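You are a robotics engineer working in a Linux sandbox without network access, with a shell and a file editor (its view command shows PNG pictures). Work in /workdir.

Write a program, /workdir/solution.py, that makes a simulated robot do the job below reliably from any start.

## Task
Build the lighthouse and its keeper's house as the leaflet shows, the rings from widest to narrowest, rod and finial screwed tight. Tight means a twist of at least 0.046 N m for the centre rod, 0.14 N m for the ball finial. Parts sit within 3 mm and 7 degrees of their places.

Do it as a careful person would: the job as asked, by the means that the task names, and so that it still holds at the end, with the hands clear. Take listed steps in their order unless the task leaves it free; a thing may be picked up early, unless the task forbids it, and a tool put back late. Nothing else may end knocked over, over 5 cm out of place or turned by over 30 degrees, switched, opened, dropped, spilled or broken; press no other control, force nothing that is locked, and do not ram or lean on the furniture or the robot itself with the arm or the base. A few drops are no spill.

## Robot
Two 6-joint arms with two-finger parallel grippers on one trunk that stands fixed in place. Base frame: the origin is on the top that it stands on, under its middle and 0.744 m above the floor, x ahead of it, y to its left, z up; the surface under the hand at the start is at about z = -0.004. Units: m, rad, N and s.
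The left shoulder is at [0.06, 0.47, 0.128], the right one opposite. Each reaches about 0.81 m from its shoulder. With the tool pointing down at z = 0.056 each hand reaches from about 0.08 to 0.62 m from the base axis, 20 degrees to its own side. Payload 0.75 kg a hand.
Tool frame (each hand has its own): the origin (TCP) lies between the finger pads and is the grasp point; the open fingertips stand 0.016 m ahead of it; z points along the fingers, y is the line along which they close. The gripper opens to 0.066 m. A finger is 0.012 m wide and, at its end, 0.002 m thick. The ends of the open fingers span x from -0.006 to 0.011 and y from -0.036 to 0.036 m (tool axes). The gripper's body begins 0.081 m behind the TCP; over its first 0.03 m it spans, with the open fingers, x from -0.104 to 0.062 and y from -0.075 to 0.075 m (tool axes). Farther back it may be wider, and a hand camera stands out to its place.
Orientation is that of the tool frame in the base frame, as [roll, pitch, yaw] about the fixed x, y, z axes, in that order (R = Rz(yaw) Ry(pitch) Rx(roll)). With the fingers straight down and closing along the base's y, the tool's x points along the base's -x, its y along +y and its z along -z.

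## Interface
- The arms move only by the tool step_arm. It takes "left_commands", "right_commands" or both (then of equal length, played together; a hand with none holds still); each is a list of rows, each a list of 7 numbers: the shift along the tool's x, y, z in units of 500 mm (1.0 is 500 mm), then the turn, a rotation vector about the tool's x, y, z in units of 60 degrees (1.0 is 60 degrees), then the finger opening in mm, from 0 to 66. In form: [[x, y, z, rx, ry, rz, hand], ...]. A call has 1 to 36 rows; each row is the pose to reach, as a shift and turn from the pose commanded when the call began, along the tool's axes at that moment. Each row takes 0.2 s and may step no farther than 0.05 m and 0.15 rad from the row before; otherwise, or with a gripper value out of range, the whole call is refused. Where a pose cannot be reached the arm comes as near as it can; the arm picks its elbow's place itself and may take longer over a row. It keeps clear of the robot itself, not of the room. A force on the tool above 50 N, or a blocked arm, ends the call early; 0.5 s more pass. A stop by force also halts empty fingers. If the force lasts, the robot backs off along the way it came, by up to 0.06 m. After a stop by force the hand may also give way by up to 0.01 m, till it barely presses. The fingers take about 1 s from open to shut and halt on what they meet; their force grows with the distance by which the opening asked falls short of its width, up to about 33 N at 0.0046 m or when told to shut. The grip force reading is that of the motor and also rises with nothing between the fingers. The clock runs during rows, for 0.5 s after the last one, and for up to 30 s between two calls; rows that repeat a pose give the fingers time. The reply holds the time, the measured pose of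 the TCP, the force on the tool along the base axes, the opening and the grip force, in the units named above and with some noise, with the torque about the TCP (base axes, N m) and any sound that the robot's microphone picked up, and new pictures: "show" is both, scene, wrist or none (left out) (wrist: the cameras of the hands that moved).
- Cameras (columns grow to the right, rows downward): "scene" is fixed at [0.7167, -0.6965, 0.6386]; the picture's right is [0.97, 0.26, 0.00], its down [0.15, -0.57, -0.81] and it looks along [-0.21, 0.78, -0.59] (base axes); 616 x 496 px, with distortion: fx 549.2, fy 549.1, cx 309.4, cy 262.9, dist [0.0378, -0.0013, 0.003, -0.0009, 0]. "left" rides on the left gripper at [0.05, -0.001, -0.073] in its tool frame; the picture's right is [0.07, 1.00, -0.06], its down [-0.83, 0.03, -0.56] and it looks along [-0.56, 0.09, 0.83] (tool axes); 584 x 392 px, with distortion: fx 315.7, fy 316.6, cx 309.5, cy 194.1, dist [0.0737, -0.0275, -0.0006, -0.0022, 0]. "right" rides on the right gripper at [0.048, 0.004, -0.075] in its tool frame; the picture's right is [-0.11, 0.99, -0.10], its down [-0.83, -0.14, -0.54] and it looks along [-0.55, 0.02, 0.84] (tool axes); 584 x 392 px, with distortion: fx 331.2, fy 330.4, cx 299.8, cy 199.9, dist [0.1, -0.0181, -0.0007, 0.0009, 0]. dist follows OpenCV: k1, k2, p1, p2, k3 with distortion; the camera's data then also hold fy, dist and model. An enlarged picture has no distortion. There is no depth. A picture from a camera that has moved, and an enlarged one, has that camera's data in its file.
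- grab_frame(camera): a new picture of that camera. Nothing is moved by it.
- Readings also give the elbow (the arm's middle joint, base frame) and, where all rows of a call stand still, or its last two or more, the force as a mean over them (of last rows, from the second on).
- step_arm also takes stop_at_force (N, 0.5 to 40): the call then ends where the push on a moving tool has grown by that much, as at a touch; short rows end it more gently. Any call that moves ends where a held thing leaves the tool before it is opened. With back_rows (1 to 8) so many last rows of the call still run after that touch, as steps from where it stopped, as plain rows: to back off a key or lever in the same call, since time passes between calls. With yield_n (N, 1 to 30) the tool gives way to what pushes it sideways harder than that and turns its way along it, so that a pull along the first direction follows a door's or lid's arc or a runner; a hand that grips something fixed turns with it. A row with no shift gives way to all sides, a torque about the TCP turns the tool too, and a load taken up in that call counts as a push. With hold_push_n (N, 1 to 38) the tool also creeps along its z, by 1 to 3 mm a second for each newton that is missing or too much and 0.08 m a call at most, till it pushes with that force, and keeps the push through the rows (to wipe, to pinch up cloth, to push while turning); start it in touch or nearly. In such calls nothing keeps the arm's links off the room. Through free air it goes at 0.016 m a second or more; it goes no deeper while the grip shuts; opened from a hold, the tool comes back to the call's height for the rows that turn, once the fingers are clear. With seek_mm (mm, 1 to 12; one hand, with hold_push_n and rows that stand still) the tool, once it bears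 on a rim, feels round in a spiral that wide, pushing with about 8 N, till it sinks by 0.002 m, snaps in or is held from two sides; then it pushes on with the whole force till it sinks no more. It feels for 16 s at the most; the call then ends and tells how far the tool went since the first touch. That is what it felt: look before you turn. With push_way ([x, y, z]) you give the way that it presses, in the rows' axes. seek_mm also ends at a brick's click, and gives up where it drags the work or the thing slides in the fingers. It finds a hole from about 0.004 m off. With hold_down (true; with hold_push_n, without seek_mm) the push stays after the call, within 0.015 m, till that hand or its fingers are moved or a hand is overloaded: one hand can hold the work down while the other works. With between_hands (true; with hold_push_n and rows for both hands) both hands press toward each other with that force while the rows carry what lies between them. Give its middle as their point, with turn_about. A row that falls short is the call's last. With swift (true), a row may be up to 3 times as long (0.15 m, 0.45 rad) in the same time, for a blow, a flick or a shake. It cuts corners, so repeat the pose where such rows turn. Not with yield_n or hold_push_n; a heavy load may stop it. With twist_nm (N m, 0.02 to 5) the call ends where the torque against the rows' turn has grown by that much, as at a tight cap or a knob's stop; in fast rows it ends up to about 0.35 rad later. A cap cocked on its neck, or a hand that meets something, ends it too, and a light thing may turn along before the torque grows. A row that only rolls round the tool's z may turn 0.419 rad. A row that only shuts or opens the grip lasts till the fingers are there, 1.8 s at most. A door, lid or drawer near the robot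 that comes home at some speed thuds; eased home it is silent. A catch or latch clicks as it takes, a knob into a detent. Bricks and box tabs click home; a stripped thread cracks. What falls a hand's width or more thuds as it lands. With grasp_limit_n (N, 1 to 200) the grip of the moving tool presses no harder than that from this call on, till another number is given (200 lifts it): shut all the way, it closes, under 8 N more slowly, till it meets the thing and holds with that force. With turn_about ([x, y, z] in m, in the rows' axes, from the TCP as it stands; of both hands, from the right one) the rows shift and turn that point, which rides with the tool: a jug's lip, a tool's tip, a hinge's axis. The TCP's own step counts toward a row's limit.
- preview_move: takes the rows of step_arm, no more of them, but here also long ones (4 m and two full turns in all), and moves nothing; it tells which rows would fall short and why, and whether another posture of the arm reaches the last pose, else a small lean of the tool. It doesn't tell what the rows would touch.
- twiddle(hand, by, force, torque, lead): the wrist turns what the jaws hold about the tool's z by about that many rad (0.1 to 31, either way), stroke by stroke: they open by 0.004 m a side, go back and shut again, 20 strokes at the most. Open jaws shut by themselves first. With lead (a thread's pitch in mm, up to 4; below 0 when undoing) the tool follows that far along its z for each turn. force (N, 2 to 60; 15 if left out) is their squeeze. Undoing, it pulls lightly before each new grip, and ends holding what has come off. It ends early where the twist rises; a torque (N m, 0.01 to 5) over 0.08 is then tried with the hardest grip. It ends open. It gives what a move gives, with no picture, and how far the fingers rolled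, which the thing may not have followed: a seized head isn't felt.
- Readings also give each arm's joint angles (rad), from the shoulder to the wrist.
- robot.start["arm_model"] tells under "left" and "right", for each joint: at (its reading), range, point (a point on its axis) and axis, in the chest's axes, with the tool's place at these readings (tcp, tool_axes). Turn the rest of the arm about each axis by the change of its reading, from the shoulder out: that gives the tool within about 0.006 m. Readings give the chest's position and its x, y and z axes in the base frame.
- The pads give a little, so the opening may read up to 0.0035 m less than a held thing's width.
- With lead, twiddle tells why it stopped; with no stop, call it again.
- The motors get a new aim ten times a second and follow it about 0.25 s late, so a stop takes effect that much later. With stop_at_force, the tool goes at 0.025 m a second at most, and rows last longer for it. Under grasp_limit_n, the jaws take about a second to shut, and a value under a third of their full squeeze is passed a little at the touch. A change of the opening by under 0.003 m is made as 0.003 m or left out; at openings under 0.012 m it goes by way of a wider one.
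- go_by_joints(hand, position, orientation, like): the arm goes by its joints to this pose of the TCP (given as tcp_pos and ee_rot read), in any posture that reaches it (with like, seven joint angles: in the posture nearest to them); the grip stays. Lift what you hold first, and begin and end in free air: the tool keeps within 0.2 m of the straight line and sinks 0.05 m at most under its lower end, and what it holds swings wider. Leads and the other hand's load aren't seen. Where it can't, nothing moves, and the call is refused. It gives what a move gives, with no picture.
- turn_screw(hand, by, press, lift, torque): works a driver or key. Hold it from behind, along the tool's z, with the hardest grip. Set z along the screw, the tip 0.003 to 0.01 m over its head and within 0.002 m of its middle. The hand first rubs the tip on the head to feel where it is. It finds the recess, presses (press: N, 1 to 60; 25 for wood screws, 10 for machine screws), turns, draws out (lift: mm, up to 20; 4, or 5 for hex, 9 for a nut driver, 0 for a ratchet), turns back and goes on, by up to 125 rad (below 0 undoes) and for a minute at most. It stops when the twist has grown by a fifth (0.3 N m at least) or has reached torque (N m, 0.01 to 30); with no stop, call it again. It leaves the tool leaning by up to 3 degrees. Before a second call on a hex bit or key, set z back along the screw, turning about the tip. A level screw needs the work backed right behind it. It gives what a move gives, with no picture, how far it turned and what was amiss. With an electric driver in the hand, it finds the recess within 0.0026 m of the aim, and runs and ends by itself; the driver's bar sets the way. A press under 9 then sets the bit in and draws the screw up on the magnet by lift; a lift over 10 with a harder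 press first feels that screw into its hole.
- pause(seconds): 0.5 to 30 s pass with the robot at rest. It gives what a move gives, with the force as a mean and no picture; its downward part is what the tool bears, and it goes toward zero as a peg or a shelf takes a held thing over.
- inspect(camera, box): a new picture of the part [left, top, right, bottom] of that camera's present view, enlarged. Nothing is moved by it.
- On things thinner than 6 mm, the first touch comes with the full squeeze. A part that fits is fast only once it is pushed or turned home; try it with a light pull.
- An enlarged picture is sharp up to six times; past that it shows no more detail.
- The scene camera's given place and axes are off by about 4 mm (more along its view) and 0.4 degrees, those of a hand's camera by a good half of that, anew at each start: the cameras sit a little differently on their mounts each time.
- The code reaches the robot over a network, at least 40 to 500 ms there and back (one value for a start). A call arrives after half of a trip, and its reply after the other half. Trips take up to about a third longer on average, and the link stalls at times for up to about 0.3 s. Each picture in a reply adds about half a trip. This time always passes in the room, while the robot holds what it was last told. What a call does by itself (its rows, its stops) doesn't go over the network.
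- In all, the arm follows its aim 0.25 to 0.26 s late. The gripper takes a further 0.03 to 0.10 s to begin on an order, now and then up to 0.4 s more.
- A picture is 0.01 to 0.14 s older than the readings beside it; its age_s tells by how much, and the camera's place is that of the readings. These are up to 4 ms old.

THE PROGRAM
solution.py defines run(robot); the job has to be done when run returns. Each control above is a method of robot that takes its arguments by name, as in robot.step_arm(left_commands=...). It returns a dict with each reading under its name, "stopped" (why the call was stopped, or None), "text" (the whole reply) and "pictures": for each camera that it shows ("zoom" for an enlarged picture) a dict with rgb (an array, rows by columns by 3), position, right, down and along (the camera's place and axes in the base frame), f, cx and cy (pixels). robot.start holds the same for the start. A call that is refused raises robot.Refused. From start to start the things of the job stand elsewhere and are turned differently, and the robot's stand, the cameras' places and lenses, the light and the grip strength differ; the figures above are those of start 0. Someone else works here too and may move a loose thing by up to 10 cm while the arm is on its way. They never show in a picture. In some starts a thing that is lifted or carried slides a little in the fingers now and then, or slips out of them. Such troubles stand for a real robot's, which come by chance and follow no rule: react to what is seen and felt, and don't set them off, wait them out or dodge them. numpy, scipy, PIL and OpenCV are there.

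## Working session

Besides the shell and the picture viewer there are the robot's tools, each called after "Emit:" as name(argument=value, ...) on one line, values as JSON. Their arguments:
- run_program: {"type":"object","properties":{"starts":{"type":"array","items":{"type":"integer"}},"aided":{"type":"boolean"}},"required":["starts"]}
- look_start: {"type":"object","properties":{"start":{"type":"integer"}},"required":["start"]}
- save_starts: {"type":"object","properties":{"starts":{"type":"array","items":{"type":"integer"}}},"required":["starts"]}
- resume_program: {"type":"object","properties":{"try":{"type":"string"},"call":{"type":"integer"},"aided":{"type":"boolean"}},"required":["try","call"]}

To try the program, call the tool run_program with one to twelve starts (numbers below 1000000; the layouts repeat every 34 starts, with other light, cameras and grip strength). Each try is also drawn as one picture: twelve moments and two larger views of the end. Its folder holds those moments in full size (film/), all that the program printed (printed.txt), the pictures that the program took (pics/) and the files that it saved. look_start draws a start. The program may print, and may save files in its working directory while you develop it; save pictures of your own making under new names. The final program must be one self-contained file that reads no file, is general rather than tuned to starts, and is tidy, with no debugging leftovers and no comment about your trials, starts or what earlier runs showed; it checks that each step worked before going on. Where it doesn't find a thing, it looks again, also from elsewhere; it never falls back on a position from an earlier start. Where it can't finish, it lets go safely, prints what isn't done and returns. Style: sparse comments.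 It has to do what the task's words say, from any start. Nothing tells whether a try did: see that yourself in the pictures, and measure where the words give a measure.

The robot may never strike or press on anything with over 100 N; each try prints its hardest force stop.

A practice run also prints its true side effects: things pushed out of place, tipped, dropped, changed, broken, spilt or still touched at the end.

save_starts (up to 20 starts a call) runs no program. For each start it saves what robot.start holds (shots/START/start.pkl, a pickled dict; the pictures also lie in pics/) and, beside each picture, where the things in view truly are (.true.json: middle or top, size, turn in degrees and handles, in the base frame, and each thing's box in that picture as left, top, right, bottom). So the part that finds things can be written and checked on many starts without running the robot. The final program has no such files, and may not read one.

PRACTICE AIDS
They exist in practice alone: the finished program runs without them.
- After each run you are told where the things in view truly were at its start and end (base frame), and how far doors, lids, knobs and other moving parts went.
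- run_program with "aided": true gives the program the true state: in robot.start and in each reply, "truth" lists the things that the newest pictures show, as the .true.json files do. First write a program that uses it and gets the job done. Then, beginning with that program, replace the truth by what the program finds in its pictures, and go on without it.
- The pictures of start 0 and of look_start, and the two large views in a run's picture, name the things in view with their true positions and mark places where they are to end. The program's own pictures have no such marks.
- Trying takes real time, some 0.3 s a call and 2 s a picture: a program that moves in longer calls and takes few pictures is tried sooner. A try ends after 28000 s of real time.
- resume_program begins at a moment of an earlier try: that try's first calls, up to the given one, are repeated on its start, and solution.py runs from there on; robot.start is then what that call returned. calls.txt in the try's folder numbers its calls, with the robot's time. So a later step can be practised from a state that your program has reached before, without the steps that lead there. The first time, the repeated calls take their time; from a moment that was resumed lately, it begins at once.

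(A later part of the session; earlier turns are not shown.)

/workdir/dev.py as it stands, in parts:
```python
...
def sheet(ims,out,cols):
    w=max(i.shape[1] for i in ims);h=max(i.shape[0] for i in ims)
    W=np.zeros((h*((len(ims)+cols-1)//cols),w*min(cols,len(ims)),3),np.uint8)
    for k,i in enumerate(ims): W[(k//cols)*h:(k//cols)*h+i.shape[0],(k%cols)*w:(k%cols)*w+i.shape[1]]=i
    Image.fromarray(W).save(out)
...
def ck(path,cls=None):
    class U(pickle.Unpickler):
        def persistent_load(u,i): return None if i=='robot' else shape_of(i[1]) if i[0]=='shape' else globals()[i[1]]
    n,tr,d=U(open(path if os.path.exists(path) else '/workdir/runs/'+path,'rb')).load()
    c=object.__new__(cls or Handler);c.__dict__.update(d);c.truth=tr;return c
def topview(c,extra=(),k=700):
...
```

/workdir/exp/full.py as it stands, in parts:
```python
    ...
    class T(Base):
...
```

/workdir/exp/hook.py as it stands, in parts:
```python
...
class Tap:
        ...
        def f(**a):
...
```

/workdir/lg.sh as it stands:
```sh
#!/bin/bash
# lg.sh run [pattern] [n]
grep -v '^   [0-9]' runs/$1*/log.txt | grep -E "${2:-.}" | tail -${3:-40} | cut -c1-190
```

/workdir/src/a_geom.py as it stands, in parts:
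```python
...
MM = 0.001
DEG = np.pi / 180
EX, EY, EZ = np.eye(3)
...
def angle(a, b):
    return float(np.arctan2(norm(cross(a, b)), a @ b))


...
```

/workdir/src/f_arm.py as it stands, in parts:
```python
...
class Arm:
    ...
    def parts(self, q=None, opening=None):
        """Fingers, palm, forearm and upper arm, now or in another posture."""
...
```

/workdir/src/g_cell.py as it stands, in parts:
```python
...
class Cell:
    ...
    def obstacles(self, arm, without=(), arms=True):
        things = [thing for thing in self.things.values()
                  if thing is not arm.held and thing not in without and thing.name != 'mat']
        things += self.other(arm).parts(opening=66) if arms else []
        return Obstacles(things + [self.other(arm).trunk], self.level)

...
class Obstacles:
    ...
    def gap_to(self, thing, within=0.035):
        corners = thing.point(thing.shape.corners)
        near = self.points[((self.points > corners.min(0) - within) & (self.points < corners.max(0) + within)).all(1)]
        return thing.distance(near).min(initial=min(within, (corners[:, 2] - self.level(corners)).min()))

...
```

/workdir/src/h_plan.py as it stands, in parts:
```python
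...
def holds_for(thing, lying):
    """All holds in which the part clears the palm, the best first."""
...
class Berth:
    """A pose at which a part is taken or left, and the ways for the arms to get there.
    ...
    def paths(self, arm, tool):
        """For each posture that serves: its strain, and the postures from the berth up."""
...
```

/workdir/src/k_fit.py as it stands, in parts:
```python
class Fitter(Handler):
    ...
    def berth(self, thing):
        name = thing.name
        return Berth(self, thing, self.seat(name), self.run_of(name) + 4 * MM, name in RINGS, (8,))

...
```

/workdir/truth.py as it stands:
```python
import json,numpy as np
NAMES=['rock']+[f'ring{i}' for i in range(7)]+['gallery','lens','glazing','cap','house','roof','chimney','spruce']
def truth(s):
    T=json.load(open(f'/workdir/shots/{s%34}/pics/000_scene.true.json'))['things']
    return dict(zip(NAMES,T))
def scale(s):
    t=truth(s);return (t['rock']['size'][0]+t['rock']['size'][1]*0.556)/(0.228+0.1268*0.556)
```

Emit:
run_program(starts=[102,103,104,105,106,107,108,109,110,111,112,113], aided=true)

```text
start 102: the program ran to its end; ended at 1444 s after 721 calls; force stops 0; side effects: none; picture: runs/026_start102/film.png
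truly, at the start (base frame, m): rock base middle [0.398, 0.112, 0.016], turned 97.0 degrees; tower ring middle [0.375, -0.163, 0.013], turned -51.0 degrees; tower ring middle [0.573, -0.151, 0.013], turned -157.0 degrees; tower ring middle [0.382, 0.258, 0.013], turned 54.0 degrees; tower ring middle [0.573, 0.328, 0.013], turned -168.0 degrees; tower ring middle [0.419, -0.226, 0.013], turned -28.0 degrees; tower ring middle [0.578, 0.197, 0.013], turned 25.0 degrees; tower ring middle [0.542, 0.488, 0.013], turned -9.0 degrees; gallery middle [0.36, -0.249, 0.01], turned -119.0 degrees; beacon lens middle [0.572, 0.112, 0.011], turned 180.0 degrees; lamp glazing middle [0.301, 0.366, 0.016], turned -164.0 degrees; tower roof middle [0.491, -0.298, 0.004], turned -111.0 degrees; keeper house middle [0.304, 0.441, 0.02], turned 170.0 degrees; house roof middle [0.391, -0.08, 0.015], turned 161.0 degrees; chimney middle [0.433, 0.544, 0.006], turned 27.0 degrees; toy spruce middle [0.57, -0.004, 0.03], turned -85.0 degrees
truly, at the end (base frame, m): rock base middle [0.398, 0.115, 0.016], turned 93.0 degrees; tower ring middle [0.395, 0.168, 0.03], turned -77.0 degrees; tower ring middle [0.395, 0.167, 0.052], turned -100.0 degrees; tower ring middle [0.395, 0.168, 0.075], turned 88.0 degrees; tower ring middle [0.396, 0.167, 0.097], turned 167.0 degrees; tower ring middle [0.395, 0.168, 0.12], turned 93.0 degrees; tower ring middle [0.395, 0.167, 0.142], turned 11.0 degrees; tower ring middle [0.395, 0.168, 0.165], turned -14.0 degrees; gallery middle [0.36, -0.249, 0.01], turned -119.0 degrees; beacon lens middle [0.572, 0.112, 0.011], turned 180.0 degrees; lamp glazing middle [0.301, 0.366, 0.016], turned -164.0 degrees; tower roof middle [0.491, -0.298, 0.004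], turned -111.0 degrees; keeper house middle [0.412, 0.084, 0.037], turned 93.0 degrees; house roof middle [0.412, 0.084, 0.062], turned -87.0 degrees; chimney middle [0.413, 0.084, 0.078], turned 22.0 degrees; toy spruce middle [0.375, 0.028, 0.047], turned -16.0 degrees
roof: lost sight of the roof
gallery: no hand can bring the gallery to its place
gallery: no hand can bring the gallery to its place
gallery: no hand can bring the gallery to its place
gallery: no hand can bring the gallery to its place
gallery: no hand can bring the gallery to its place
gallery: no hand can bring the gallery to its place
gallery: no hand can bring the gallery to its place
gallery: no hand can bring the gallery to its place
gallery: no hand can bring the gallery to its place
gallery: no hand can bring the gallery to its place

start 103: the program ran to its end; ended at 1522 s after 753 calls; force stops 0; side effects: none; picture: runs/026_start103/film.png
truly, at the start (base frame, m): rock base middle [0.392, -0.062, 0.013], turned 84.0 degrees; tower ring middle [0.387, -0.499, 0.004], turned -67.0 degrees; tower ring middle [0.296, -0.327, 0.01], turned -112.0 degrees; tower ring middle [0.395, 0.121, 0.01], turned 143.0 degrees; tower ring middle [0.425, 0.323, 0.01], turned -139.0 degrees; tower ring middle [0.574, -0.151, 0.01], turned -69.0 degrees; tower ring middle [0.383, -0.238, 0.01], turned 0.0 degrees; tower ring middle [0.652, 0.103, 0.007], turned 95.0 degrees; gallery middle [0.308, -0.254, 0.007], turned -133.0 degrees; beacon lens middle [0.641, 0.23, 0.009], turned -62.0 degrees; lamp glazing middle [0.337, 0.251, 0.007], turned 69.0 degrees; tower roof middle [0.559, -0.364, 0.006], turned 74.0 degrees; keeper house middle [0.426, 0.227, 0.018], turned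 16.0 degrees; house roof middle [0.225, -0.406, 0.01], turned 23.0 degrees; chimney middle [0.552, 0.298, 0.009], turned 55.0 degrees; toy spruce middle [0.475, -0.277, 0.027], turned -63.0 degrees
truly, at the end (base frame, m): rock base middle [0.388, -0.061, 0.013], turned 85.0 degrees; tower ring middle [0.392, -0.008, 0.027], turned -56.0 degrees; tower ring middle [0.392, -0.007, 0.05], turned -167.0 degrees; tower ring middle [0.392, -0.008, 0.072], turned 178.0 degrees; tower ring middle [0.393, -0.007, 0.095], turned -101.0 degrees; tower ring middle [0.392, -0.007, 0.118], turned -9.0 degrees; tower ring middle [0.392, -0.008, 0.14], turned -60.0 degrees; tower ring middle [0.392, -0.007, 0.163], turned 23.0 degrees; gallery middle [0.308, -0.254, 0.007], turned -133.0 degrees; beacon lens middle [0.641, 0.23, 0.009], turned -62.0 degrees; lamp glazing middle [0.337, 0.251, 0.007], turned 69.0 degrees; tower roof middle [0.559, -0.364, 0.006], turned 74.0 degrees; keeper house middle [0.397, -0.094, 0.035], turned -95.0 degrees; house roof middle [0.397, -0.094, 0.06], turned -95.0 degrees; chimney middle [0.397, -0.093, 0.076], turned 53.0 degrees; toy spruce middle [0.353, -0.143, 0.044], turned 166.0 degrees
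chimney: lost sight of the chimney
gallery: no hand can bring the gallery to its place
gallery: no hand can bring the gallery to its place
gallery: no hand can bring the gallery to its place
gallery: no hand can bring the gallery to its place
gallery: no hand can bring the gallery to its place
gallery: no hand can bring the gallery to its place
gallery: no hand can bring the gallery to its place
gallery: no hand can bring the gallery to its place
gallery: no hand can bring the gallery to its place
gallery: no hand can bring the gallery to its place

start 104: the program ran to its end; ended at 1277 s after 622 calls; force stops 0; side effects: none; picture: runs/026_start104/film.png
truly, at the start (base frame, m): rock base middle [0.398, -0.092, 0.019], turned 76.0 degrees; tower ring middle [0.342, -0.358, 0.016], turned 115.0 degrees; tower ring middle [0.356, -0.265, 0.016], turned 25.0 degrees; tower ring middle [0.503, -0.485, 0.016], turned 12.0 degrees; tower ring middle [0.613, 0.021, 0.016], turned 165.0 degrees; tower ring middle [0.586, -0.125, 0.016], turned 164.0 degrees; tower ring middle [0.405, -0.297, 0.016], turned -141.0 degrees; tower ring middle [0.562, -0.292, 0.016], turned 79.0 degrees; gallery middle [0.359, 0.05, 0.013], turned -52.0 degrees; beacon lens middle [0.545, 0.247, 0.014], turned -121.0 degrees; lamp glazing middle [0.387, 0.166, 0.019], turned -55.0 degrees; tower roof middle [0.257, -0.523, 0.007], turned -101.0 degrees; keeper house middle [0.301, 0.135, 0.018], turned -175.0 degrees; house roof middle [0.258, -0.383, 0.016], turned 164.0 degrees; chimney middle [0.506, -0.044, 0.014], turned 122.0 degrees; toy spruce middle [0.39, -0.537, 0.027], turned 152.0 degrees
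truly, at the end (base frame, m): rock base middle [0.405, -0.088, 0.019], turned 69.0 degrees; tower ring middle [0.424, -0.039, 0.033], turned -81.0 degrees; tower ring middle [0.423, -0.039, 0.055], turned 128.0 degrees; tower ring middle [0.423, -0.039, 0.078], turned 117.0 degrees; tower ring middle [0.613, 0.021, 0.016], turned 165.0 degrees; tower ring middle [0.586, -0.125, 0.016], turned 164.0 degrees; tower ring middle [0.405, -0.297, 0.016], turned -141.0 degrees; tower ring middle [0.562, -0.292, 0.016], turned 79.0 degrees; gallery middle [0.359, 0.05, 0.013], turned -52.0 degrees; beacon lens middle [0.545, 0.247, 0.014], turned -121.0 degrees; lamp glazing middle [0.387, 0.166, 0.019], turned -55.0 degrees; tower roof middle [0.257, -0.523, 0.007], turned -101.0 degrees; keeper house middle [0.403, -0.121, 0.04], turned -111.0 degrees; house roof middle [0.403, -0.122, 0.065], turned -111.0 degrees; chimney middle [0.403, -0.121, 0.081], turned 47.0 degrees; toy spruce middle [0.348, -0.157, 0.05], turned -129.0 degrees
ring 4: lost sight of the ring 4
ring 4: lost sight of the ring 4
ring 4: lost sight of the ring 4
ring 4: no hand can bring the ring 4 to its place
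ring 4: no hand can bring the ring 4 to its place
ring 4: no hand can bring the ring 4 to its place
ring 4: no hand can bring the ring 4 to its place
ring 4: no hand can bring the ring 4 to its place
ring 4: no hand can bring the ring 4 to its place
ring 4: no hand can bring the ring 4 to its place

start 105: the program ran to its end; ended at 896 s after 410 calls; force stops 0; side effects: none; picture: runs/026_start105/film.png
truly, at the start (base frame, m): rock base middle [0.446, 0.102, 0.013], turned 113.0 degrees; tower ring middle [0.397, 0.245, 0.01], turned 14.0 degrees; tower ring middle [0.584, -0.213, 0.01], turned 82.0 degrees; tower ring middle [0.512, 0.431, 0.01], turned -75.0 degrees; tower ring middle [0.489, -0.261, 0.01], turned 138.0 degrees; tower ring middle [0.535, -0.057, 0.01], turned -128.0 degrees; tower ring middle [0.341, 0.405, 0.01], turned 140.0 degrees; tower ring middle [0.662, 0.05, 0.01], turned -163.0 degrees; gallery middle [0.424, -0.051, 0.007], turned 37.0 degrees; beacon lens middle [0.656, 0.237, 0.003], turned -74.0 degrees; lamp glazing middle [0.646, 0.096, 0.013], turned 23.0 degrees; tower roof middle [0.456, -0.33, 0.001], turned 22.0 degrees; keeper house middle [0.295, 0.323, 0.012], turned -42.0 degrees; house roof middle [0.394, -0.226, 0.007], turned -113.0 degrees; chimney middle [0.452, 0.335, 0.008], turned 158.0 degrees; toy spruce middle [0.676, -0.238, 0.027], turned -65.0 degrees
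truly, at the end (base frame, m): rock base middle [0.454, 0.115, 0.013], turned 75.0 degrees; tower ring middle [0.397, 0.245, 0.01], turned 14.0 degrees; tower ring middle [0.584, -0.213, 0.01], turned 82.0 degrees; tower ring middle [0.512, 0.431, 0.01], turned -75.0 degrees; tower ring middle [0.489, -0.261, 0.01], turned 138.0 degrees; tower ring middle [0.535, -0.057, 0.01], turned -128.0 degrees; tower ring middle [0.341, 0.405, 0.01], turned 140.0 degrees; tower ring middle [0.662, 0.05, 0.01], turned -163.0 degrees; gallery middle [0.424, -0.051, 0.007], turned 37.0 degrees; beacon lens middle [0.656, 0.237, 0.003], turned -74.0 degrees; lamp glazing middle [0.646, 0.096, 0.013], turned 23.0 degrees; tower roof middle [0.456, -0.33, 0.001], turned 22.0 degrees; keeper house middle [0.456, 0.081, 0.034], turned -105.0 degrees; house roof middle [0.456, 0.081, 0.059], turned -105.0 degrees; chimney middle [0.456, 0.082, 0.076], turned 16.0 degrees; toy spruce middle [0.404, 0.04, 0.044], turned -74.0 degrees
rod: lost sight of the rock

start 106: the program ran to its end; ended at 1738 s after 959 calls; force stops 0; side effects: none; picture: runs/026_start106/film.png
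truly, at the start (base frame, m): rock base middle [0.429, -0.05, 0.012], turned 79.0 degrees; tower ring middle [0.441, 0.122, 0.009], turned -100.0 degrees; tower ring middle [0.415, -0.379, 0.009], turned 153.0 degrees; tower ring middle [0.504, -0.23, 0.009], turned 99.0 degrees; tower ring middle [0.654, 0.013, 0.009], turned 109.0 degrees; tower ring middle [0.459, -0.426, 0.009], turned 139.0 degrees; tower ring middle [0.618, -0.263, 0.009], turned 94.0 degrees; tower ring middle [0.488, 0.239, 0.009], turned -19.0 degrees; gallery middle [0.407, -0.259, 0.006], turned 127.0 degrees; beacon lens middle [0.489, 0.168, 0.007], turned 145.0 degrees; lamp glazing middle [0.394, 0.19, 0.012], turned -23.0 degrees; tower roof middle [0.515, -0.309, 0.006], turned -86.0 degrees; keeper house middle [0.359, 0.255, 0.014], turned 5.0 degrees; house roof middle [0.311, -0.412, 0.009], turned -17.0 degrees; chimney middle [0.553, 0.003, 0.007], turned 172.0 degrees; toy spruce middle [0.629, -0.312, 0.027], turned -10.0 degrees
truly, at the end (base frame, m): rock base middle [0.433, -0.054, 0.012], turned 78.0 degrees; tower ring middle [0.445, -0.001, 0.026], turned -69.0 degrees; tower ring middle [0.445, -0.001, 0.05], turned 122.0 degrees; tower ring middle [0.445, -0.001, 0.073], turned 34.0 degrees; tower ring middle [0.444, -0.001, 0.097], turned 53.0 degrees; tower ring middle [0.444, -0.001, 0.12], turned 109.0 degrees; tower ring middle [0.445, -0.001, 0.144], turned 89.0 degrees; tower ring middle [0.445, -0.001, 0.168], turned -146.0 degrees; gallery middle [0.444, -0.001, 0.188], turned 63.0 degrees; beacon lens middle [0.444, -0.001, 0.2], turned -163.0 degrees; lamp glazing middle [0.445, 0.0, 0.2], turned 50.0 degrees; tower roof middle [0.445, 0.0, 0.224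], turned -127.0 degrees; keeper house middle [0.437, -0.09, 0.034], turned 77.0 degrees; house roof middle [0.437, -0.09, 0.06], turned -102.0 degrees; chimney middle [0.437, -0.09, 0.077], turned 165.0 degrees; toy spruce middle [0.385, -0.135, 0.044], turned 42.0 degrees
lens: the lens does not go on
cap: lost sight of the rock
cap: lost sight of the cap
cap: no hand can bring the cap to its place
cap: no hand can bring the cap to its place
cap: no hand can bring the cap to its place
cap: no hand can bring the cap to its place
cap: no hand can bring the cap to its place
cap: no hand can bring the cap to its place
cap: no hand can bring the cap to its place
cap: no hand can bring the cap to its place

start 107: the program ran to its end; ended at 651 s after 355 calls; force stops 0; side effects: none; picture: runs/026_start107/film.png
truly, at the start (base frame, m): rock base middle [0.442, -0.03, 0.016], turned 101.0 degrees; tower ring middle [0.496, -0.185, 0.013], turned 137.0 degrees; tower ring middle [0.402, -0.212, 0.013], turned 123.0 degrees; tower ring middle [0.395, 0.17, 0.013], turned -147.0 degrees; tower ring middle [0.555, 0.236, 0.013], turned 124.0 degrees; tower ring middle [0.523, -0.242, 0.013], turned 76.0 degrees; tower ring middle [0.668, -0.249, 0.011], turned -170.0 degrees; tower ring middle [0.594, 0.352, 0.013], turned -178.0 degrees; gallery middle [0.4, -0.298, 0.01], turned -44.0 degrees; beacon lens middle [0.48, 0.353, 0.012], turned 152.0 degrees; lamp glazing middle [0.296, 0.315, 0.01], turned -146.0 degrees; tower roof middle [0.561, -0.392, 0.01], turned -150.0 degrees; keeper house middle [0.366, 0.237, 0.021], turned -94.0 degrees; house roof middle [0.336, -0.384, 0.01], turned -177.0 degrees; chimney middle [0.614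, 0.041, 0.012], turned -20.0 degrees; toy spruce middle [0.631, -0.115, 0.031], turned -127.0 degrees
truly, at the end (base frame, m): rock base middle [0.461, -0.039, 0.016], turned 91.0 degrees; tower ring middle [0.496, -0.185, 0.013], turned 137.0 degrees; tower ring middle [0.402, -0.212, 0.013], turned 123.0 degrees; tower ring middle [0.395, 0.17, 0.013], turned -147.0 degrees; tower ring middle [0.555, 0.236, 0.013], turned 124.0 degrees; tower ring middle [0.523, -0.242, 0.013], turned 76.0 degrees; tower ring middle [0.668, -0.249, 0.011], turned -170.0 degrees; tower ring middle [0.594, 0.352, 0.013], turned -178.0 degrees; gallery middle [0.4, -0.298, 0.01], turned -44.0 degrees; beacon lens middle [0.48, 0.353, 0.012], turned 152.0 degrees; lamp glazing middle [0.296, 0.315, 0.01], turned -146.0 degrees; tower roof middle [0.561, -0.392, 0.01], turned -150.0 degrees; keeper house middle [0.474, -0.073, 0.039], turned -89.0 degrees; house roof middle [0.474, -0.073, 0.066], turned 91.0 degrees; chimney middle [0.473, -0.073, 0.083], turned -38.0 degrees; toy spruce middle [0.433, -0.13, 0.049], turned -73.0 degrees
rod: the left arm was stopped on its way
rod: no clear way for the left arm
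rod: no clear way for the left arm
rod: no clear way for the left arm
rod: no clear way for the left arm
rod: no clear way for the left arm
rod: no clear way for the left arm
rod: no clear way for the left arm
rod: no clear way for the left arm
rod: no clear way for the left arm

start 108: the program ran to its end; ended at 1519 s after 759 calls; force stops 0; side effects: none; picture: runs/026_start108/film.png
truly, at the start (base frame, m): rock base middle [0.427, -0.028, 0.016], turned 118.0 degrees; tower ring middle [0.478, -0.405, 0.013], turned -12.0 degrees; tower ring middle [0.59, -0.182, 0.013], turned -124.0 degrees; tower ring middle [0.431, -0.242, 0.013], turned 47.0 degrees; tower ring middle [0.449, 0.125, 0.013], turned 42.0 degrees; tower ring middle [0.64, -0.318, 0.013], turned -167.0 degrees; tower ring middle [0.653, -0.097, 0.013], turned 68.0 degrees; tower ring middle [0.335, 0.196, 0.013], turned 167.0 degrees; gallery middle [0.379, -0.353, 0.004], turned -164.0 degrees; beacon lens middle [0.434, 0.401, 0.005], turned 130.0 degrees; lamp glazing middle [0.562, 0.3, 0.016], turned -18.0 degrees; tower roof middle [0.694, -0.281, 0.01], turned -77.0 degrees; keeper house middle [0.378, 0.329, 0.02], turned -98.0 degrees; house roof middle [0.366, 0.125, 0.015], turned 95.0 degrees; chimney middle [0.593, 0.223, 0.011], turned 32.0 degrees; toy spruce middle [0.542, -0.274, 0.03], turned -70.0 degrees
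truly, at the end (base frame, m): rock base middle [0.458, -0.062, 0.016], turned 121.0 degrees; tower ring middle [0.43, -0.016, 0.03], turned 59.0 degrees; tower ring middle [0.431, -0.016, 0.053], turned -111.0 degrees; tower ring middle [0.43, -0.016, 0.076], turned 11.0 degrees; tower ring middle [0.43, -0.016, 0.099], turned -9.0 degrees; tower ring middle [0.43, -0.015, 0.122], turned -152.0 degrees; tower ring middle [0.431, -0.015, 0.145], turned 91.0 degrees; tower ring middle [0.431, -0.016, 0.168], turned -96.0 degrees; gallery middle [0.43, -0.015, 0.189], turned 148.0 degrees; beacon lens middle [0.43, -0.016, 0.2], turned -16.0 degrees; lamp glazing middle [0.562, 0.3, 0.016], turned -18.0 degrees; tower roof middle [0.694, -0.281, 0.01], turned -77.0 degrees; keeper house middle [0.484, -0.085, 0.038], turned 120.0 degrees; house roof middle [0.484, -0.085, 0.063], turned 120.0 degrees; chimney middle [0.484, -0.085, 0.079], turned -28.0 degrees; toy spruce middle [0.478, -0.152, 0.047], turned -144.0 degrees
house: lost sight of the house
glazing: no hand can bring the glazing to its place
glazing: no hand can bring the glazing to its place
glazing: no hand can bring the glazing to its place
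glazing: no hand can bring the glazing to its place
glazing: no hand can bring the glazing to its place
glazing: no hand can bring the glazing to its place
glazing: no hand can bring the glazing to its place
glazing: no hand can bring the glazing to its place
glazing: no hand can bring the glazing to its place
glazing: no hand can bring the glazing to its place

start 109: the program ran to its end; ended at 866 s after 450 calls; force stops 0; side effects: none; picture: runs/026_start109/film.png
truly, at the start (base frame, m): rock base middle [0.414, 0.036, 0.016], turned 92.0 degrees; tower ring middle [0.526, -0.08, 0.013], turned -15.0 degrees; tower ring middle [0.576, 0.249, 0.013], turned -147.0 degrees; tower ring middle [0.339, -0.312, 0.007], turned -147.0 degrees; tower ring middle [0.643, -0.226, 0.013], turned 38.0 degrees; tower ring middle [0.614, -0.069, 0.013], turned -105.0 degrees; tower ring middle [0.641, -0.134, 0.013], turned -68.0 degrees; tower ring middle [0.268, 0.49, 0.007], turned 180.0 degrees; gallery middle [0.404, -0.181, 0.01], turned 22.0 degrees; beacon lens middle [0.489, 0.379, 0.012], turned 56.0 degrees; lamp glazing middle [0.3, 0.311, 0.016], turned 54.0 degrees; tower roof middle [0.317, 0.216, 0.01], turned 35.0 degrees; keeper house middle [0.305, 0.421, 0.021], turned 86.0 degrees; house roof middle [0.453, -0.257, 0.016], turned 55.0 degrees; chimney middle [0.394, 0.358, 0.012], turned 144.0 degrees; toy spruce middle [0.499, -0.191, 0.031], turned 66.0 degrees
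truly, at the end (base frame, m): rock base middle [0.415, 0.035, 0.016], turned 92.0 degrees; tower ring middle [0.526, -0.08, 0.013], turned -15.0 degrees; tower ring middle [0.576, 0.249, 0.013], turned -147.0 degrees; tower ring middle [0.339, -0.312, 0.007], turned -147.0 degrees; tower ring middle [0.643, -0.226, 0.013], turned 38.0 degrees; tower ring middle [0.614, -0.069, 0.013], turned -105.0 degrees; tower ring middle [0.641, -0.134, 0.013], turned -68.0 degrees; tower ring middle [0.268, 0.49, 0.007], turned 180.0 degrees; gallery middle [0.404, -0.181, 0.01], turned 22.0 degrees; beacon lens middle [0.489, 0.379, 0.012], turned 56.0 degrees; lamp glazing middle [0.3, 0.311, 0.016], turned 54.0 degrees; tower roof middle [0.317, 0.216, 0.01], turned 35.0 degrees; keeper house middle [0.428, 0.002, 0.039], turned -88.0 degrees; house roof middle [0.428, 0.002, 0.065], turned 92.0 degrees; chimney middle [0.429, 0.002, 0.082], turned 19.0 degrees; toy spruce middle [0.388, -0.056, 0.049], turned -9.0 degrees
rod: the left arm was stopped on its way
rod: the left arm was stopped on its way
rod: the left arm was stopped on its way
rod: the left arm was stopped on its way
rod: the left arm was stopped on its way
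rod: the left arm was stopped on its way
rod: the left arm was stopped on its way
rod: the left arm was stopped on its way
rod: the left arm was stopped on its way
rod: the left arm was stopped on its way

start 110: the program ran to its end; ended at 217 s after 149 calls; force stops 0; side effects: none; picture: runs/026_start110/film.png
truly, at the start (base frame, m): rock base middle [0.48, 0.091, 0.017], turned 110.0 degrees; tower ring middle [0.442, 0.242, 0.014], turned -157.0 degrees; tower ring middle [0.562, 0.372, 0.014], turned -77.0 degrees; tower ring middle [0.372, -0.185, 0.008], turned -170.0 degrees; tower ring middle [0.6, -0.101, 0.014], turned -53.0 degrees; tower ring middle [0.65, 0.158, 0.014], turned 45.0 degrees; tower ring middle [0.533, -0.312, 0.014], turned -160.0 degrees; tower ring middle [0.663, 0.244, 0.014], turned -169.0 degrees; gallery middle [0.435, -0.193, 0.011], turned 47.0 degrees; beacon lens middle [0.634, 0.375, 0.013], turned 137.0 degrees; lamp glazing middle [0.349, 0.436, 0.014], turned -5.0 degrees; tower roof middle [0.596, -0.257, 0.011], turned 38.0 degrees; keeper house middle [0.35, 0.355, 0.019], turned 171.0 degrees; house roof middle [0.422, -0.298, 0.017], turned -40.0 degrees; chimney middle [0.463, 0.407, 0.013], turned 83.0 degrees; toy spruce middle [0.675, -0.192, 0.031], turned 54.0 degrees
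truly, at the end (base frame, m): rock base middle [0.481, 0.092, 0.017], turned 110.0 degrees; tower ring middle [0.442, 0.242, 0.014], turned -157.0 degrees; tower ring middle [0.562, 0.372, 0.014], turned -77.0 degrees; tower ring middle [0.372, -0.185, 0.008], turned -170.0 degrees; tower ring middle [0.6, -0.101, 0.014], turned -53.0 degrees; tower ring middle [0.65, 0.158, 0.014], turned 45.0 degrees; tower ring middle [0.533, -0.312, 0.014], turned -160.0 degrees; tower ring middle [0.663, 0.244, 0.014], turned -169.0 degrees; gallery middle [0.435, -0.193, 0.011], turned 47.0 degrees; beacon lens middle [0.634, 0.375, 0.013], turned 137.0 degrees; lamp glazing middle [0.349, 0.436, 0.014], turned -5.0 degrees; tower roof middle [0.596, -0.257, 0.011], turned 38.0 degrees; keeper house middle [0.503, 0.066, 0.039], turned -69.0 degrees; house roof middle [0.422, -0.298, 0.017], turned -40.0 degrees; chimney middle [0.463, 0.407, 0.013], turned 83.0 degrees; toy spruce middle [0.485, 0.002, 0.049], turned 92.0 degrees
roof: no hand can bring the roof to its place
roof: no hand can bring the roof to its place
roof: no hand can bring the roof to its place
roof: no hand can bring the roof to its place
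roof: no hand can bring the roof to its place
roof: no hand can bring the roof to its place
roof: no hand can bring the roof to its place
roof: no hand can bring the roof to its place
roof: no hand can bring the roof to its place
roof: no hand can bring the roof to its place

start 111: the program ran to its end; ended at 322 s after 160 calls; force stops 0; side effects: none; picture: runs/026_start111/film.png
truly, at the start (base frame, m): rock base middle [0.439, -0.007, 0.013], turned 84.0 degrees; tower ring middle [0.669, -0.22, 0.008], turned -179.0 degrees; tower ring middle [0.448, -0.182, 0.01], turned -20.0 degrees; tower ring middle [0.429, 0.152, 0.01], turned 10.0 degrees; tower ring middle [0.537, -0.288, 0.01], turned 48.0 degrees; tower ring middle [0.513, 0.26, 0.01], turned 39.0 degrees; tower ring middle [0.623, 0.073, 0.01], turned -115.0 degrees; tower ring middle [0.543, 0.105, 0.01], turned 125.0 degrees; gallery middle [0.391, -0.25, 0.007], turned -103.0 degrees; beacon lens middle [0.617, 0.271, 0.008], turned 164.0 degrees; lamp glazing middle [0.323, 0.245, 0.01], turned -37.0 degrees; tower roof middle [0.565, -0.369, 0.007], turned 45.0 degrees; keeper house middle [0.371, 0.315, 0.018], turned -113.0 degrees; house roof middle [0.458, -0.37, 0.012], turned -16.0 degrees; chimney middle [0.463, 0.378, 0.008], turned -72.0 degrees; toy spruce middle [0.493, -0.445, 0.028], turned -169.0 degrees
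truly, at the end (base frame, m): rock base middle [0.44, -0.006, 0.013], turned 84.0 degrees; tower ring middle [0.669, -0.22, 0.008], turned -179.0 degrees; tower ring middle [0.448, -0.182, 0.01], turned -20.0 degrees; tower ring middle [0.429, 0.152, 0.01], turned 10.0 degrees; tower ring middle [0.537, -0.288, 0.01], turned 48.0 degrees; tower ring middle [0.513, 0.26, 0.01], turned 39.0 degrees; tower ring middle [0.623, 0.073, 0.01], turned -115.0 degrees; tower ring middle [0.543, 0.105, 0.01], turned 125.0 degrees; gallery middle [0.391, -0.25, 0.007], turned -103.0 degrees; beacon lens middle [0.617, 0.271, 0.008], turned 164.0 degrees; lamp glazing middle [0.323, 0.245, 0.01], turned -37.0 degrees; tower roof middle [0.565, -0.369, 0.007], turned 45.0 degrees; keeper house middle [0.449, -0.042, 0.036], turned -96.0 degrees; house roof middle [0.458, -0.37, 0.012], turned -16.0 degrees; chimney middle [0.463, 0.378, 0.008], turned -72.0 degrees; toy spruce middle [0.4, -0.093, 0.046], turned 142.0 degrees
roof: no hand can bring the roof to its place
roof: no hand can bring the roof to its place
roof: no hand can bring the roof to its place
roof: no hand can bring the roof to its place
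roof: no hand can bring the roof to its place
roof: no hand can bring the roof to its place
roof: no hand can bring the roof to its place
roof: no hand can bring the roof to its place
roof: no hand can bring the roof to its place
roof: no hand can bring the roof to its place

start 112: the program ran to its end; ended at 1996 s after 1156 calls; force stops 0; side effects: none; picture: runs/026_start112/film.png
truly, at the start (base frame, m): rock base middle [0.47, -0.039, 0.017], turned 118.0 degrees; tower ring middle [0.499, -0.296, 0.014], turned -100.0 degrees; tower ring middle [0.47, 0.3, 0.014], turned 117.0 degrees; tower ring middle [0.443, -0.212, 0.014], turned 65.0 degrees; tower ring middle [0.675, -0.23, 0.014], turned 75.0 degrees; tower ring middle [0.353, 0.128, 0.014], turned 45.0 degrees; tower ring middle [0.632, 0.023, 0.014], turned 168.0 degrees; tower ring middle [0.329, 0.211, 0.014], turned -26.0 degrees; gallery middle [0.578, -0.286, 0.012], turned -79.0 degrees; beacon lens middle [0.476, 0.398, 0.013], turned -114.0 degrees; lamp glazing middle [0.589, 0.206, 0.017], turned -151.0 degrees; tower roof middle [0.664, -0.375, 0.012], turned -44.0 degrees; keeper house middle [0.315, 0.294, 0.022], turned 28.0 degrees; house roof middle [0.415, -0.331, 0.015], turned 167.0 degrees; chimney middle [0.415, 0.25, 0.013], turned 45.0 degrees; toy spruce middle [0.524, -0.412, 0.032], turned -153.0 degrees
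truly, at the end (base frame, m): rock base middle [0.481, -0.056, 0.017], turned 115.0 degrees; tower ring middle [0.457, -0.006, 0.032], turned -117.0 degrees; tower ring middle [0.457, -0.006, 0.055], turned 29.0 degrees; tower ring middle [0.457, -0.006, 0.079], turned -13.0 degrees; tower ring middle [0.458, -0.007, 0.102], turned 143.0 degrees; tower ring middle [0.457, -0.006, 0.126], turned 137.0 degrees; tower ring middle [0.457, -0.007, 0.149], turned -150.0 degrees; tower ring middle [0.457, -0.007, 0.173], turned 53.0 degrees; gallery middle [0.457, -0.007, 0.193], turned -1.0 degrees; beacon lens middle [0.457, -0.007, 0.204], turned -74.0 degrees; lamp glazing middle [0.457, -0.008, 0.205], turned 142.0 degrees; tower roof middle [0.457, -0.007, 0.228], turned 34.0 degrees; keeper house middle [0.505, -0.081, 0.04], turned 115.0 degrees; house roof middle [0.505, -0.081, 0.066], turned -66.0 degrees; chimney middle [0.505, -0.081, 0.082], turned 100.0 degrees; toy spruce middle [0.492, -0.149, 0.05], turned -110.0 degrees
finial: lost sight of the rock
finial: lost sight of the rock
finial: lost sight of the rock
finial: lost sight of the rock
finial: lost sight of the rock
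finial: lost sight of the rock
finial: lost sight of the rock
finial: lost sight of the rock
finial: lost sight of the rock
finial: lost sight of the rock

start 113: the program ran to its end; ended at 2216 s after 1253 calls; force stops 0; side effects: lh finial is still touched; picture: runs/026_start113/film.png
truly, at the start (base frame, m): rock base middle [0.463, -0.058, 0.012], turned 98.0 degrees; tower ring middle [0.662, -0.056, 0.01], turned -177.0 degrees; tower ring middle [0.409, 0.17, 0.01], turned 10.0 degrees; tower ring middle [0.411, -0.234, 0.01], turned 12.0 degrees; tower ring middle [0.55, 0.256, 0.01], turned -170.0 degrees; tower ring middle [0.648, -0.262, 0.01], turned 13.0 degrees; tower ring middle [0.5, -0.418, 0.01], turned -75.0 degrees; tower ring middle [0.649, 0.189, 0.01], turned 141.0 degrees; gallery middle [0.336, -0.371, 0.001], turned 24.0 degrees; beacon lens middle [0.672, 0.01, 0.008], turned 169.0 degrees; lamp glazing middle [0.391, 0.264, 0.01], turned -124.0 degrees; tower roof middle [0.662, -0.159, 0.007], turned 8.0 degrees; keeper house middle [0.468, 0.252, 0.017], turned -46.0 degrees; house roof middle [0.435, -0.322, 0.012], turned 124.0 degrees; chimney middle [0.648, 0.228, 0.008], turned -26.0 degrees; toy spruce middle [0.631, -0.403, 0.027], turned -161.0 degrees
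truly, at the end (base frame, m): rock base middle [0.475, -0.081, 0.012], turned 90.0 degrees; tower ring middle [0.475, -0.028, 0.027], turned -124.0 degrees; tower ring middle [0.475, -0.028, 0.049], turned 79.0 degrees; tower ring middle [0.475, -0.028, 0.072], turned -97.0 degrees; tower ring middle [0.475, -0.029, 0.094], turned 100.0 degrees; tower ring middle [0.475, -0.028, 0.117], turned 19.0 degrees; tower ring middle [0.475, -0.029, 0.14], turned -108.0 degrees; tower ring middle [0.475, -0.028, 0.162], turned 77.0 degrees; gallery middle [0.475, -0.028, 0.182], turned -25.0 degrees; beacon lens middle [0.474, -0.028, 0.193], turned -173.0 degrees; lamp glazing middle [0.476, -0.028, 0.193], turned 2.0 degrees; tower roof middle [0.475, -0.028, 0.216], turned 18.0 degrees; keeper house middle [0.487, -0.113, 0.034], turned -90.0 degrees; house roof middle [0.486, -0.113, 0.059], turned 90.0 degrees; chimney middle [0.486, -0.112, 0.075], turned -20.0 degrees; toy spruce middle [0.448, -0.167, 0.044], turned -104.0 degrees
ring 3: the right arm was stopped on its way
ring 3: lost sight of the ring 3
lens: no hand can bring the lens to its place
lens: no hand can bring the lens to its place
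lens: no hand can bring the lens to its place
glazing: the left arm was stopped on its way
glazing: lost sight of the glazing
cap: lost sight of the rock
finial: the finial sits badly in the hand
finial: lost sight of the rock
finial: the finial sits badly in the hand
finial: the finial sits badly in the hand
finial: the finial sits badly in the hand
finial: lost sight of the rock
finial: lost sight of the rock
finial: the finial sits badly in the hand
finial: the finial sits badly in the hand
finial: the finial sits badly in the hand
```

```bash
cd /workdir
for s in 102 103 104 105 106 107 108 109 110 111 112 113; do echo "$s $(grep -E '^#' runs/026_start$s/log.txt | tail -1 | cut -c1-60)"; done; cat runs/026_start*/log.txt | grep '^!' | sed -E 's/[0-9]+(\.[0-9]+)?/N/g' | sort | uniq -c | cut -c1-250
```

```text
102 #721 t1444 r2139 SETBACK no hand can bring the gallery to it
103 #753 t1522 r2379 SETBACK no hand can bring the gallery to it
104 #622 t1276 r1915 SETBACK no hand can bring the ring 4 to its
105 #409 t883 r1322 survey scene 1 missing []
106 #959 t1738 r2790 SETBACK no hand can bring the cap to its pl
107 #355 t651 r994 SETBACK no clear way for the left arm < step 
108 #759 t1519 r2368 SETBACK no hand can bring the glazing to it
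109 #450 t866 r1096 SETBACK the left arm was stopped on its way 
110 #149 t217 r345 SETBACK no hand can bring the roof to its pla
111 #160 t322 r487 SETBACK no hand can bring the roof to its pla
112 #1156 t1988 r3022 SETBACK lost sight of the rock < step sits
113 #1253 t2216 r3202 SETBACK the finial sits badly in the hand 
      1 !   [N step_arm]  left hand out of reach, approached as far as the arm can: row N (row N: the arm is stretched; short by N m and N rad)
     10 !   [N step_arm]  left hand out of reach, approached as far as the arm can: row N (row N: the arm would meet the other arm; short by N m and N rad)
      1 !   [N step_arm] stopped in row N (left hand): the held thing left the tool; the commanded pose is now the measured one 
      1 !   [N step_arm] stopped in row N (right hand): the held thing left the tool; the commanded pose is now the measured one 
```

```bash
cd /workdir && ./lg.sh 026_start105 . 400 | awk '/STEP rod/{f=1} f' | cut -c1-130 | grep -v '^  File\|^    [a-z~]' | head -50
```

```text
#249 t425 r621 STEP rod
#249 t425 r629 pick left lean 104 cost 1.3
#259 t456 r656 width 9.9/11.3 sq 33 [ 0.7 -0.1  0.8  0.1  0.  -0.1]
    267 thread [24.6  9.4 28.1] tilt 1.1 rock [451. 103.] 113.4 [ 2.9 -2.2  4.2]
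    270 thread [ 2.1  0.4 12.8] tilt 0.5 rock [451.  103.1] 113.4 [-8.   6.7  6.7]
    273 thread [ 2.1  0.4 12.8] tilt 0.5 rock [451.  103.1] 113.3 [-8.6  6.5  6.7]
    276 thread [ 0.6  0.7 13. ] tilt 0.2 rock [451.  103.1] 113.3 [-7.4  6.8  5.6]
    279 thread [ 0.4  1.  13.3] tilt 0.2 rock [451.  103.1] 113.3 [-7.3  3.4  5.7]
    282 thread [0.3 0.4 4.9] tilt 0.5 rock [451.  103.7] 112.9 [-10.4   5.3   7. ]
#282 t492 r718 let go drop 0
    287 sits [0.3 0.1 5.1] tilt 0.7 rock [450.9 103.8] 112.9 
    307 stroke [0.4 0.3 4.4] tilt 0.3 rock [451.6 104.5] 112.4 
    318 stroke [0.3 0.4 3.5] tilt 0.3 rock [452.6 105.7] 112.4 
    329 stroke [0.3 0.4 2.6] tilt 0.3 rock [455.2 108.1] 111.0 
    340 stroke [0.3 0.4 1.6] tilt 0.3 rock [456.  109.9] 111.0 
    351 stroke [0.3 0.4 0.7] tilt 0.4 rock [456.4 112. ] 111.0 
    362 stroke [ 0.3  0.4 -0.1] tilt 0.3 rock [458.3 114.3] 111.0 
    373 stroke [ 0.1  0.3 -0.6] tilt 0.3 rock [466.  113.6] 105.0 
    384 stroke [ 0.1  0.4 -0.7] tilt 0.3 rock [471.2 114.4] 102.1 
#395 t857 r1288 SETBACK lost sight of the rock < step screw stroke watch watch
#397 t865 r1292 STEP rod
#409 t883 r1322 survey scene 1 missing []
    410 sits [-0.2  0.3 -0.5] tilt 0.5 rock [455.2 116.5] 74.5 
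Traceback (most recent call last):
TypeError: 'NoneType' object is not subscriptable
```

```bash
cd /workdir && cat >> dev.py <<'E'
def last(run,cls=None): return ck(max(glob.glob(f'/workdir/runs/{run}/ck*.pkl'),key=lambda f:int(f.split('/ck')[-1][:-4])),cls or Builder)
def leanof(T): return np.arctan2(-T[2,0],-T[2,2])/DEG
def why(c,b,arm,hold):
    opts=[(*o,g) for g in map(hold.grasp,hold.turns) for o in b.paths(arm,b.T@g)]
    if not opts: return 'reach'
    best=None
    for st,path,g in opts:
        op=min(hold.width+b.spares[-1],66)
        G=np.array([[b.obstacles[arm].gap_to(p) for p in arm.parts(q,op)] for q in path])+(0.005,0,-.004,-.004)
        if best is None or G.min()>best[0]: best=(G.min(),'fpFU'[G.min(0).argmin()],st)
    s=b.best(arm,hold)
    return f'OK{s.cost:.1f}' if s else f'{best[1]}{best[0]/MM:.0f}(s{best[2]:.0f})'
def explain(c,name):
    t=c.things[name];src=Berth(c,t,t.T);tg=c.berth(t)
    print(name,t.T[:3,3]/MM,'tilt %.0f'%(angle(t.T[:3,2],EZ)/DEG),'->',tg.T[:3,3]/MM)
    for h in holds_for(t,src.lying):
        r=[why(c,b,a,h) for a in c.arms for b in(src,tg)]
        if any(x!='reach' for x in r[1::2]): print('  lean %.0f w%.0f c%.1f'%(leanof(h.T),h.width,h.cost),'L',*r[:2],'R',*r[2:])
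E
cat > /tmp/a.py <<'E'
from dev import *
for s,n in((102,'gallery'),(103,'gallery'),(108,'glazing')):
    explain(last(f'026_start{s}'),n)
E
./py /tmp/a.py
```

```text
gallery [ 355.52 -263.17    3.66] tilt 1 -> [394.11 154.53 181.36]
  lean 30 w53 c0.0 L reach OK0.5 R f5(s1) reach
  lean 42 w53 c0.1 L reach OK0.5 R f5(s2) reach
  lean 18 w53 c0.2 L reach OK0.5 R f5(s6) reach
  lean 52 w53 c0.4 L reach OK0.6 R p5(s1) reach
  lean 58 w53 c0.5 L reach OK0.6 R p5(s0) U-15(s1)
  lean 5 w53 c0.6 L reach OK1.0 R f5(s0) reach
  lean -15 w53 c0.7 L reach OK0.7 R f5(s0) reach
  lean -30 w53 c0.8 L reach OK0.6 R f5(s1) reach
  lean -42 w53 c1.0 L reach OK0.6 R f5(s9) reach
  lean 70 w53 c1.1 L reach OK0.7 R p-16(s0) OK6.1
  lean -58 w53 c1.2 L reach OK0.6 R p-23(s5) U-10(s20)
  lean -70 w53 c1.3 L reach OK0.6 R p-50(s1) OK6.9
  lean 82 w53 c1.4 L reach OK0.7 R p-35(s0) U6(s0)
  lean -82 w53 c1.6 L reach OK0.7 R p-82(s1) U6(s0)
  lean 94 w53 c1.7 L reach OK0.5 R p-55(s2) U2(s1)
  lean -94 w53 c1.8 L reach OK0.7 R p-110(s1) U-4(s1)
  lean 104 w53 c1.9 L reach OK0.5 R p-72(s8) U-3(s0)
gallery [ 302.95 -261.56    0.3 ] tilt 1 -> [389.24 -15.47 179.8 ]
  lean 30 w53 c0.0 L reach OK0.7 R f5(s1) OK0.5
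  lean 42 w53 c0.1 L reach OK0.5 R f5(s1) OK0.5
  lean 52 w53 c0.4 L reach OK0.6 R f5(s0) OK0.6
  lean 58 w53 c0.5 L reach OK0.6 R p2(s0) OK0.6
  lean -30 w53 c0.8 L reach OK0.9 R f5(s1) OK0.7
  lean -42 w53 c1.0 L reach OK0.7 R f5(s1) OK0.6
  lean 70 w53 c1.1 L U-31(s774) OK0.7 R p-18(s0) OK0.7
  lean -58 w53 c1.2 L reach OK0.6 R p-25(s4) OK0.6
  lean -70 w53 c1.3 L p-53(s32941) OK0.6 R p-53(s0) OK0.6
  lean 82 w53 c1.4 L reach OK0.7 R p-37(s1) OK0.7
  lean -82 w53 c1.6 L reach OK0.7 R p-85(s0) OK0.7
  lean 94 w53 c1.7 L reach OK0.5 R p-57(s1) OK0.5
  lean -94 w53 c1.8 L reach OK0.7 R p-113(s4) OK0.9
  lean 104 w53 c1.9 L reach OK0.5 R p-74(s4) OK0.5
glazing [558.19 306.44  35.29] tilt 179 -> [426.07 -11.59 192.46]
  lean 30 w34 c0.0 L reach reach R reach OK2.1
  lean 42 w34 c0.1 L reach OK0.7 R reach OK0.7
  lean 52 w34 c0.4 L reach OK0.7 R reach OK0.7
  lean 58 w34 c0.5 L reach OK0.7 R reach OK0.7
  lean 30 w34 c0.5 L reach reach R reach f14(s15)
  lean 42 w34 c0.6 L reach OK0.6 R reach OK0.6
  lean -30 w34 c0.8 L reach reach R reach OK2.8
  lean 52 w34 c0.9 L reach OK0.6 R reach OK0.6
  lean -42 w34 c1.0 L reach OK0.9 R reach OK0.8
  lean 58 w34 c1.0 L reach OK0.7 R reach OK0.7
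  lean 70 w34 c1.1 L reach OK0.8 R reach OK0.8
  lean -58 w34 c1.2 L reach OK0.8 R reach OK0.7
  lean -70 w34 c1.3 L reach OK0.8 R reach OK0.8
  lean -30 w34 c1.3 L reach reach R reach OK6.0
  lean 82 w34 c1.4 L p-115(s2) OK0.8 R reach OK0.8
  lean -42 w34 c1.5 L reach OK0.8 R reach OK0.8
  lean -82 w34 c1.6 L p-64(s2) OK0.9 R reach OK0.9
  lean 70 w34 c1.6 L reach OK0.7 R reach OK0.7
  lean 94 w34 c1.7 L p-88(s2) OK0.7 R reach OK0.7
  lean -58 w34 c1.7 L reach OK0.7 R reach OK0.7
  lean -94 w34 c1.8 L p-44(s2) f4(s1) R reach f5(s0)
  lean -70 w34 c1.8 L reach OK0.7 R reach OK0.7
  lean 104 w34 c1.9 L p-61(s15) f4(s1) R reach f5(s0)
  lean 82 w34 c1.9 L p-120(s3) OK0.8 R reach OK0.8
  lean -82 w34 c2.1 L p-69(s2) OK0.8 R reach OK0.8
  lean 94 w34 c2.2 L p-93(s2) OK0.7 R reach OK0.7
  lean -94 w34 c2.3 L p-49(s2) OK0.8 R reach OK0.8
  lean 104 w34 c2.4 L p-67(s1) OK0.6 R reach OK0.6
```

```bash
cd /workdir && sed -i "s/if any(x!='reach' for x in r\[1::2\]): print/if -45<leanof(h.T)<75 and h.cost<mc: print/; s/def explain(c,name):/def explain(c,name,mc=9):/" dev.py && cat > /tmp/a.py <<'E'
from dev import *
ims=[]
for s,n in((110,'roof'),(111,'roof'),(104,'ring 4')):
    c=last(f'026_start{s}');explain(c,n,1.15);ims.append(topview(c,k=500))
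sheet(ims,'/tmp/m.png',2)
E
./py /tmp/a.py
```

```text
roof [ 425.54 -304.24    0.78] tilt 0 -> [506.77  62.44  49.66]
  lean 30 w54 c0.0 L reach U-23(s1) R OK0.9 reach
  lean 42 w54 c0.1 L reach U-18(s1) R OK1.1 F-19(s1)
  lean 18 w54 c0.2 L reach U-23(s2) R OK0.7 reach
  lean 52 w54 c0.4 L reach U-21(s1) R OK1.0 F-19(s0)
  lean 58 w54 c0.5 L reach U-26(s0) R p4(s0) F-24(s0)
  lean 30 w54 c0.5 L reach U-22(s1) R OK0.8 reach
  lean 5 w54 c0.6 L reach reach R OK0.7 reach
  lean 42 w54 c0.6 L reach U-16(s1) R OK1.0 F-19(s1)
  lean -15 w54 c0.7 L reach U-20(s5) R OK0.7 reach
  lean 18 w54 c0.7 L reach U-24(s1) R OK0.7 reach
  lean -30 w54 c0.8 L reach U-22(s1) R OK0.8 reach
  lean 52 w54 c0.9 L reach U-19(s1) R OK1.0 F-19(s0)
  lean -42 w54 c1.0 L reach U-18(s1) R OK1.1 F-20(s1)
  lean 58 w54 c1.0 L reach U-24(s0) R OK0.9 F-24(s0)
  lean 70 w54 c1.1 L reach U-33(s0) R p-16(s0) F-30(s1)
  lean 5 w54 c1.1 L reach reach R OK0.6 reach
roof [ 460.06 -380.53    1.29] tilt 0 -> [450.44 -52.01  50.84]
  lean 30 w56 c0.0 L reach OK1.1 R OK0.8 U-46(s0)
  lean 42 w56 c0.1 L reach OK0.9 R OK0.8 U-38(s0)
  lean 18 w56 c0.2 L reach reach R OK0.7 U-44(s0)
  lean 52 w56 c0.4 L reach f3(s0) R OK0.9 U-33(s0)
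  lean 58 w56 c0.5 L reach f2(s0) R p6(s0) U-36(s0)
  lean 30 w56 c0.5 L reach OK1.2 R OK0.7 U-45(s0)
  lean 5 w56 c0.6 L reach reach R OK0.7 reach
  lean 42 w56 c0.6 L reach OK0.8 R OK0.7 U-38(s0)
  lean -15 w56 c0.7 L reach reach R OK0.7 U-43(s0)
  lean 18 w56 c0.7 L reach reach R OK0.6 U-44(s0)
  lean -30 w56 c0.8 L reach OK1.1 R OK0.7 U-45(s0)
  lean 52 w56 c0.9 L reach f5(s0) R OK0.8 U-32(s0)
  lean -42 w56 c1.0 L reach f5(s0) R OK0.8 U-37(s0)
  lean 58 w56 c1.0 L reach f4(s0) R OK0.9 U-35(s0)
  lean 70 w56 c1.1 L reach f-1(s0) R p-21(s0) U-30(s0)
  lean 5 w56 c1.1 L reach reach R OK0.6 reach
ring 4 [706.43 503.05  27.09] tilt 90 -> [420.64 -36.5   95.1 ]
  lean 30 w45 c0.0 L reach reach R reach OK0.9
  lean 42 w45 c0.1 L reach OK0.8 R reach OK0.8
  lean 18 w45 c0.2 L reach reach R reach reach
  lean 52 w45 c0.4 L reach OK0.7 R reach OK0.7
  lean 58 w45 c0.5 L reach OK0.7 R reach OK0.7
  lean 30 w45 c0.5 L reach reach R reach OK0.9
  lean 5 w45 c0.6 L reach reach R reach reach
  lean 42 w45 c0.6 L reach OK0.8 R reach OK0.8
  lean -15 w45 c0.7 L reach reach R reach reach
  lean 18 w45 c0.7 L reach reach R reach reach
  lean -30 w45 c0.8 L reach reach R reach OK1.3
  lean 52 w45 c0.9 L reach OK0.7 R reach OK0.7
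  lean -42 w45 c1.0 L reach OK1.3 R reach OK1.2
  lean 58 w45 c1.0 L reach OK0.7 R reach OK0.7
  lean 70 w45 c1.1 L reach OK0.8 R reach OK0.8
  lean 5 w45 c1.1 L reach reach R reach reach
```

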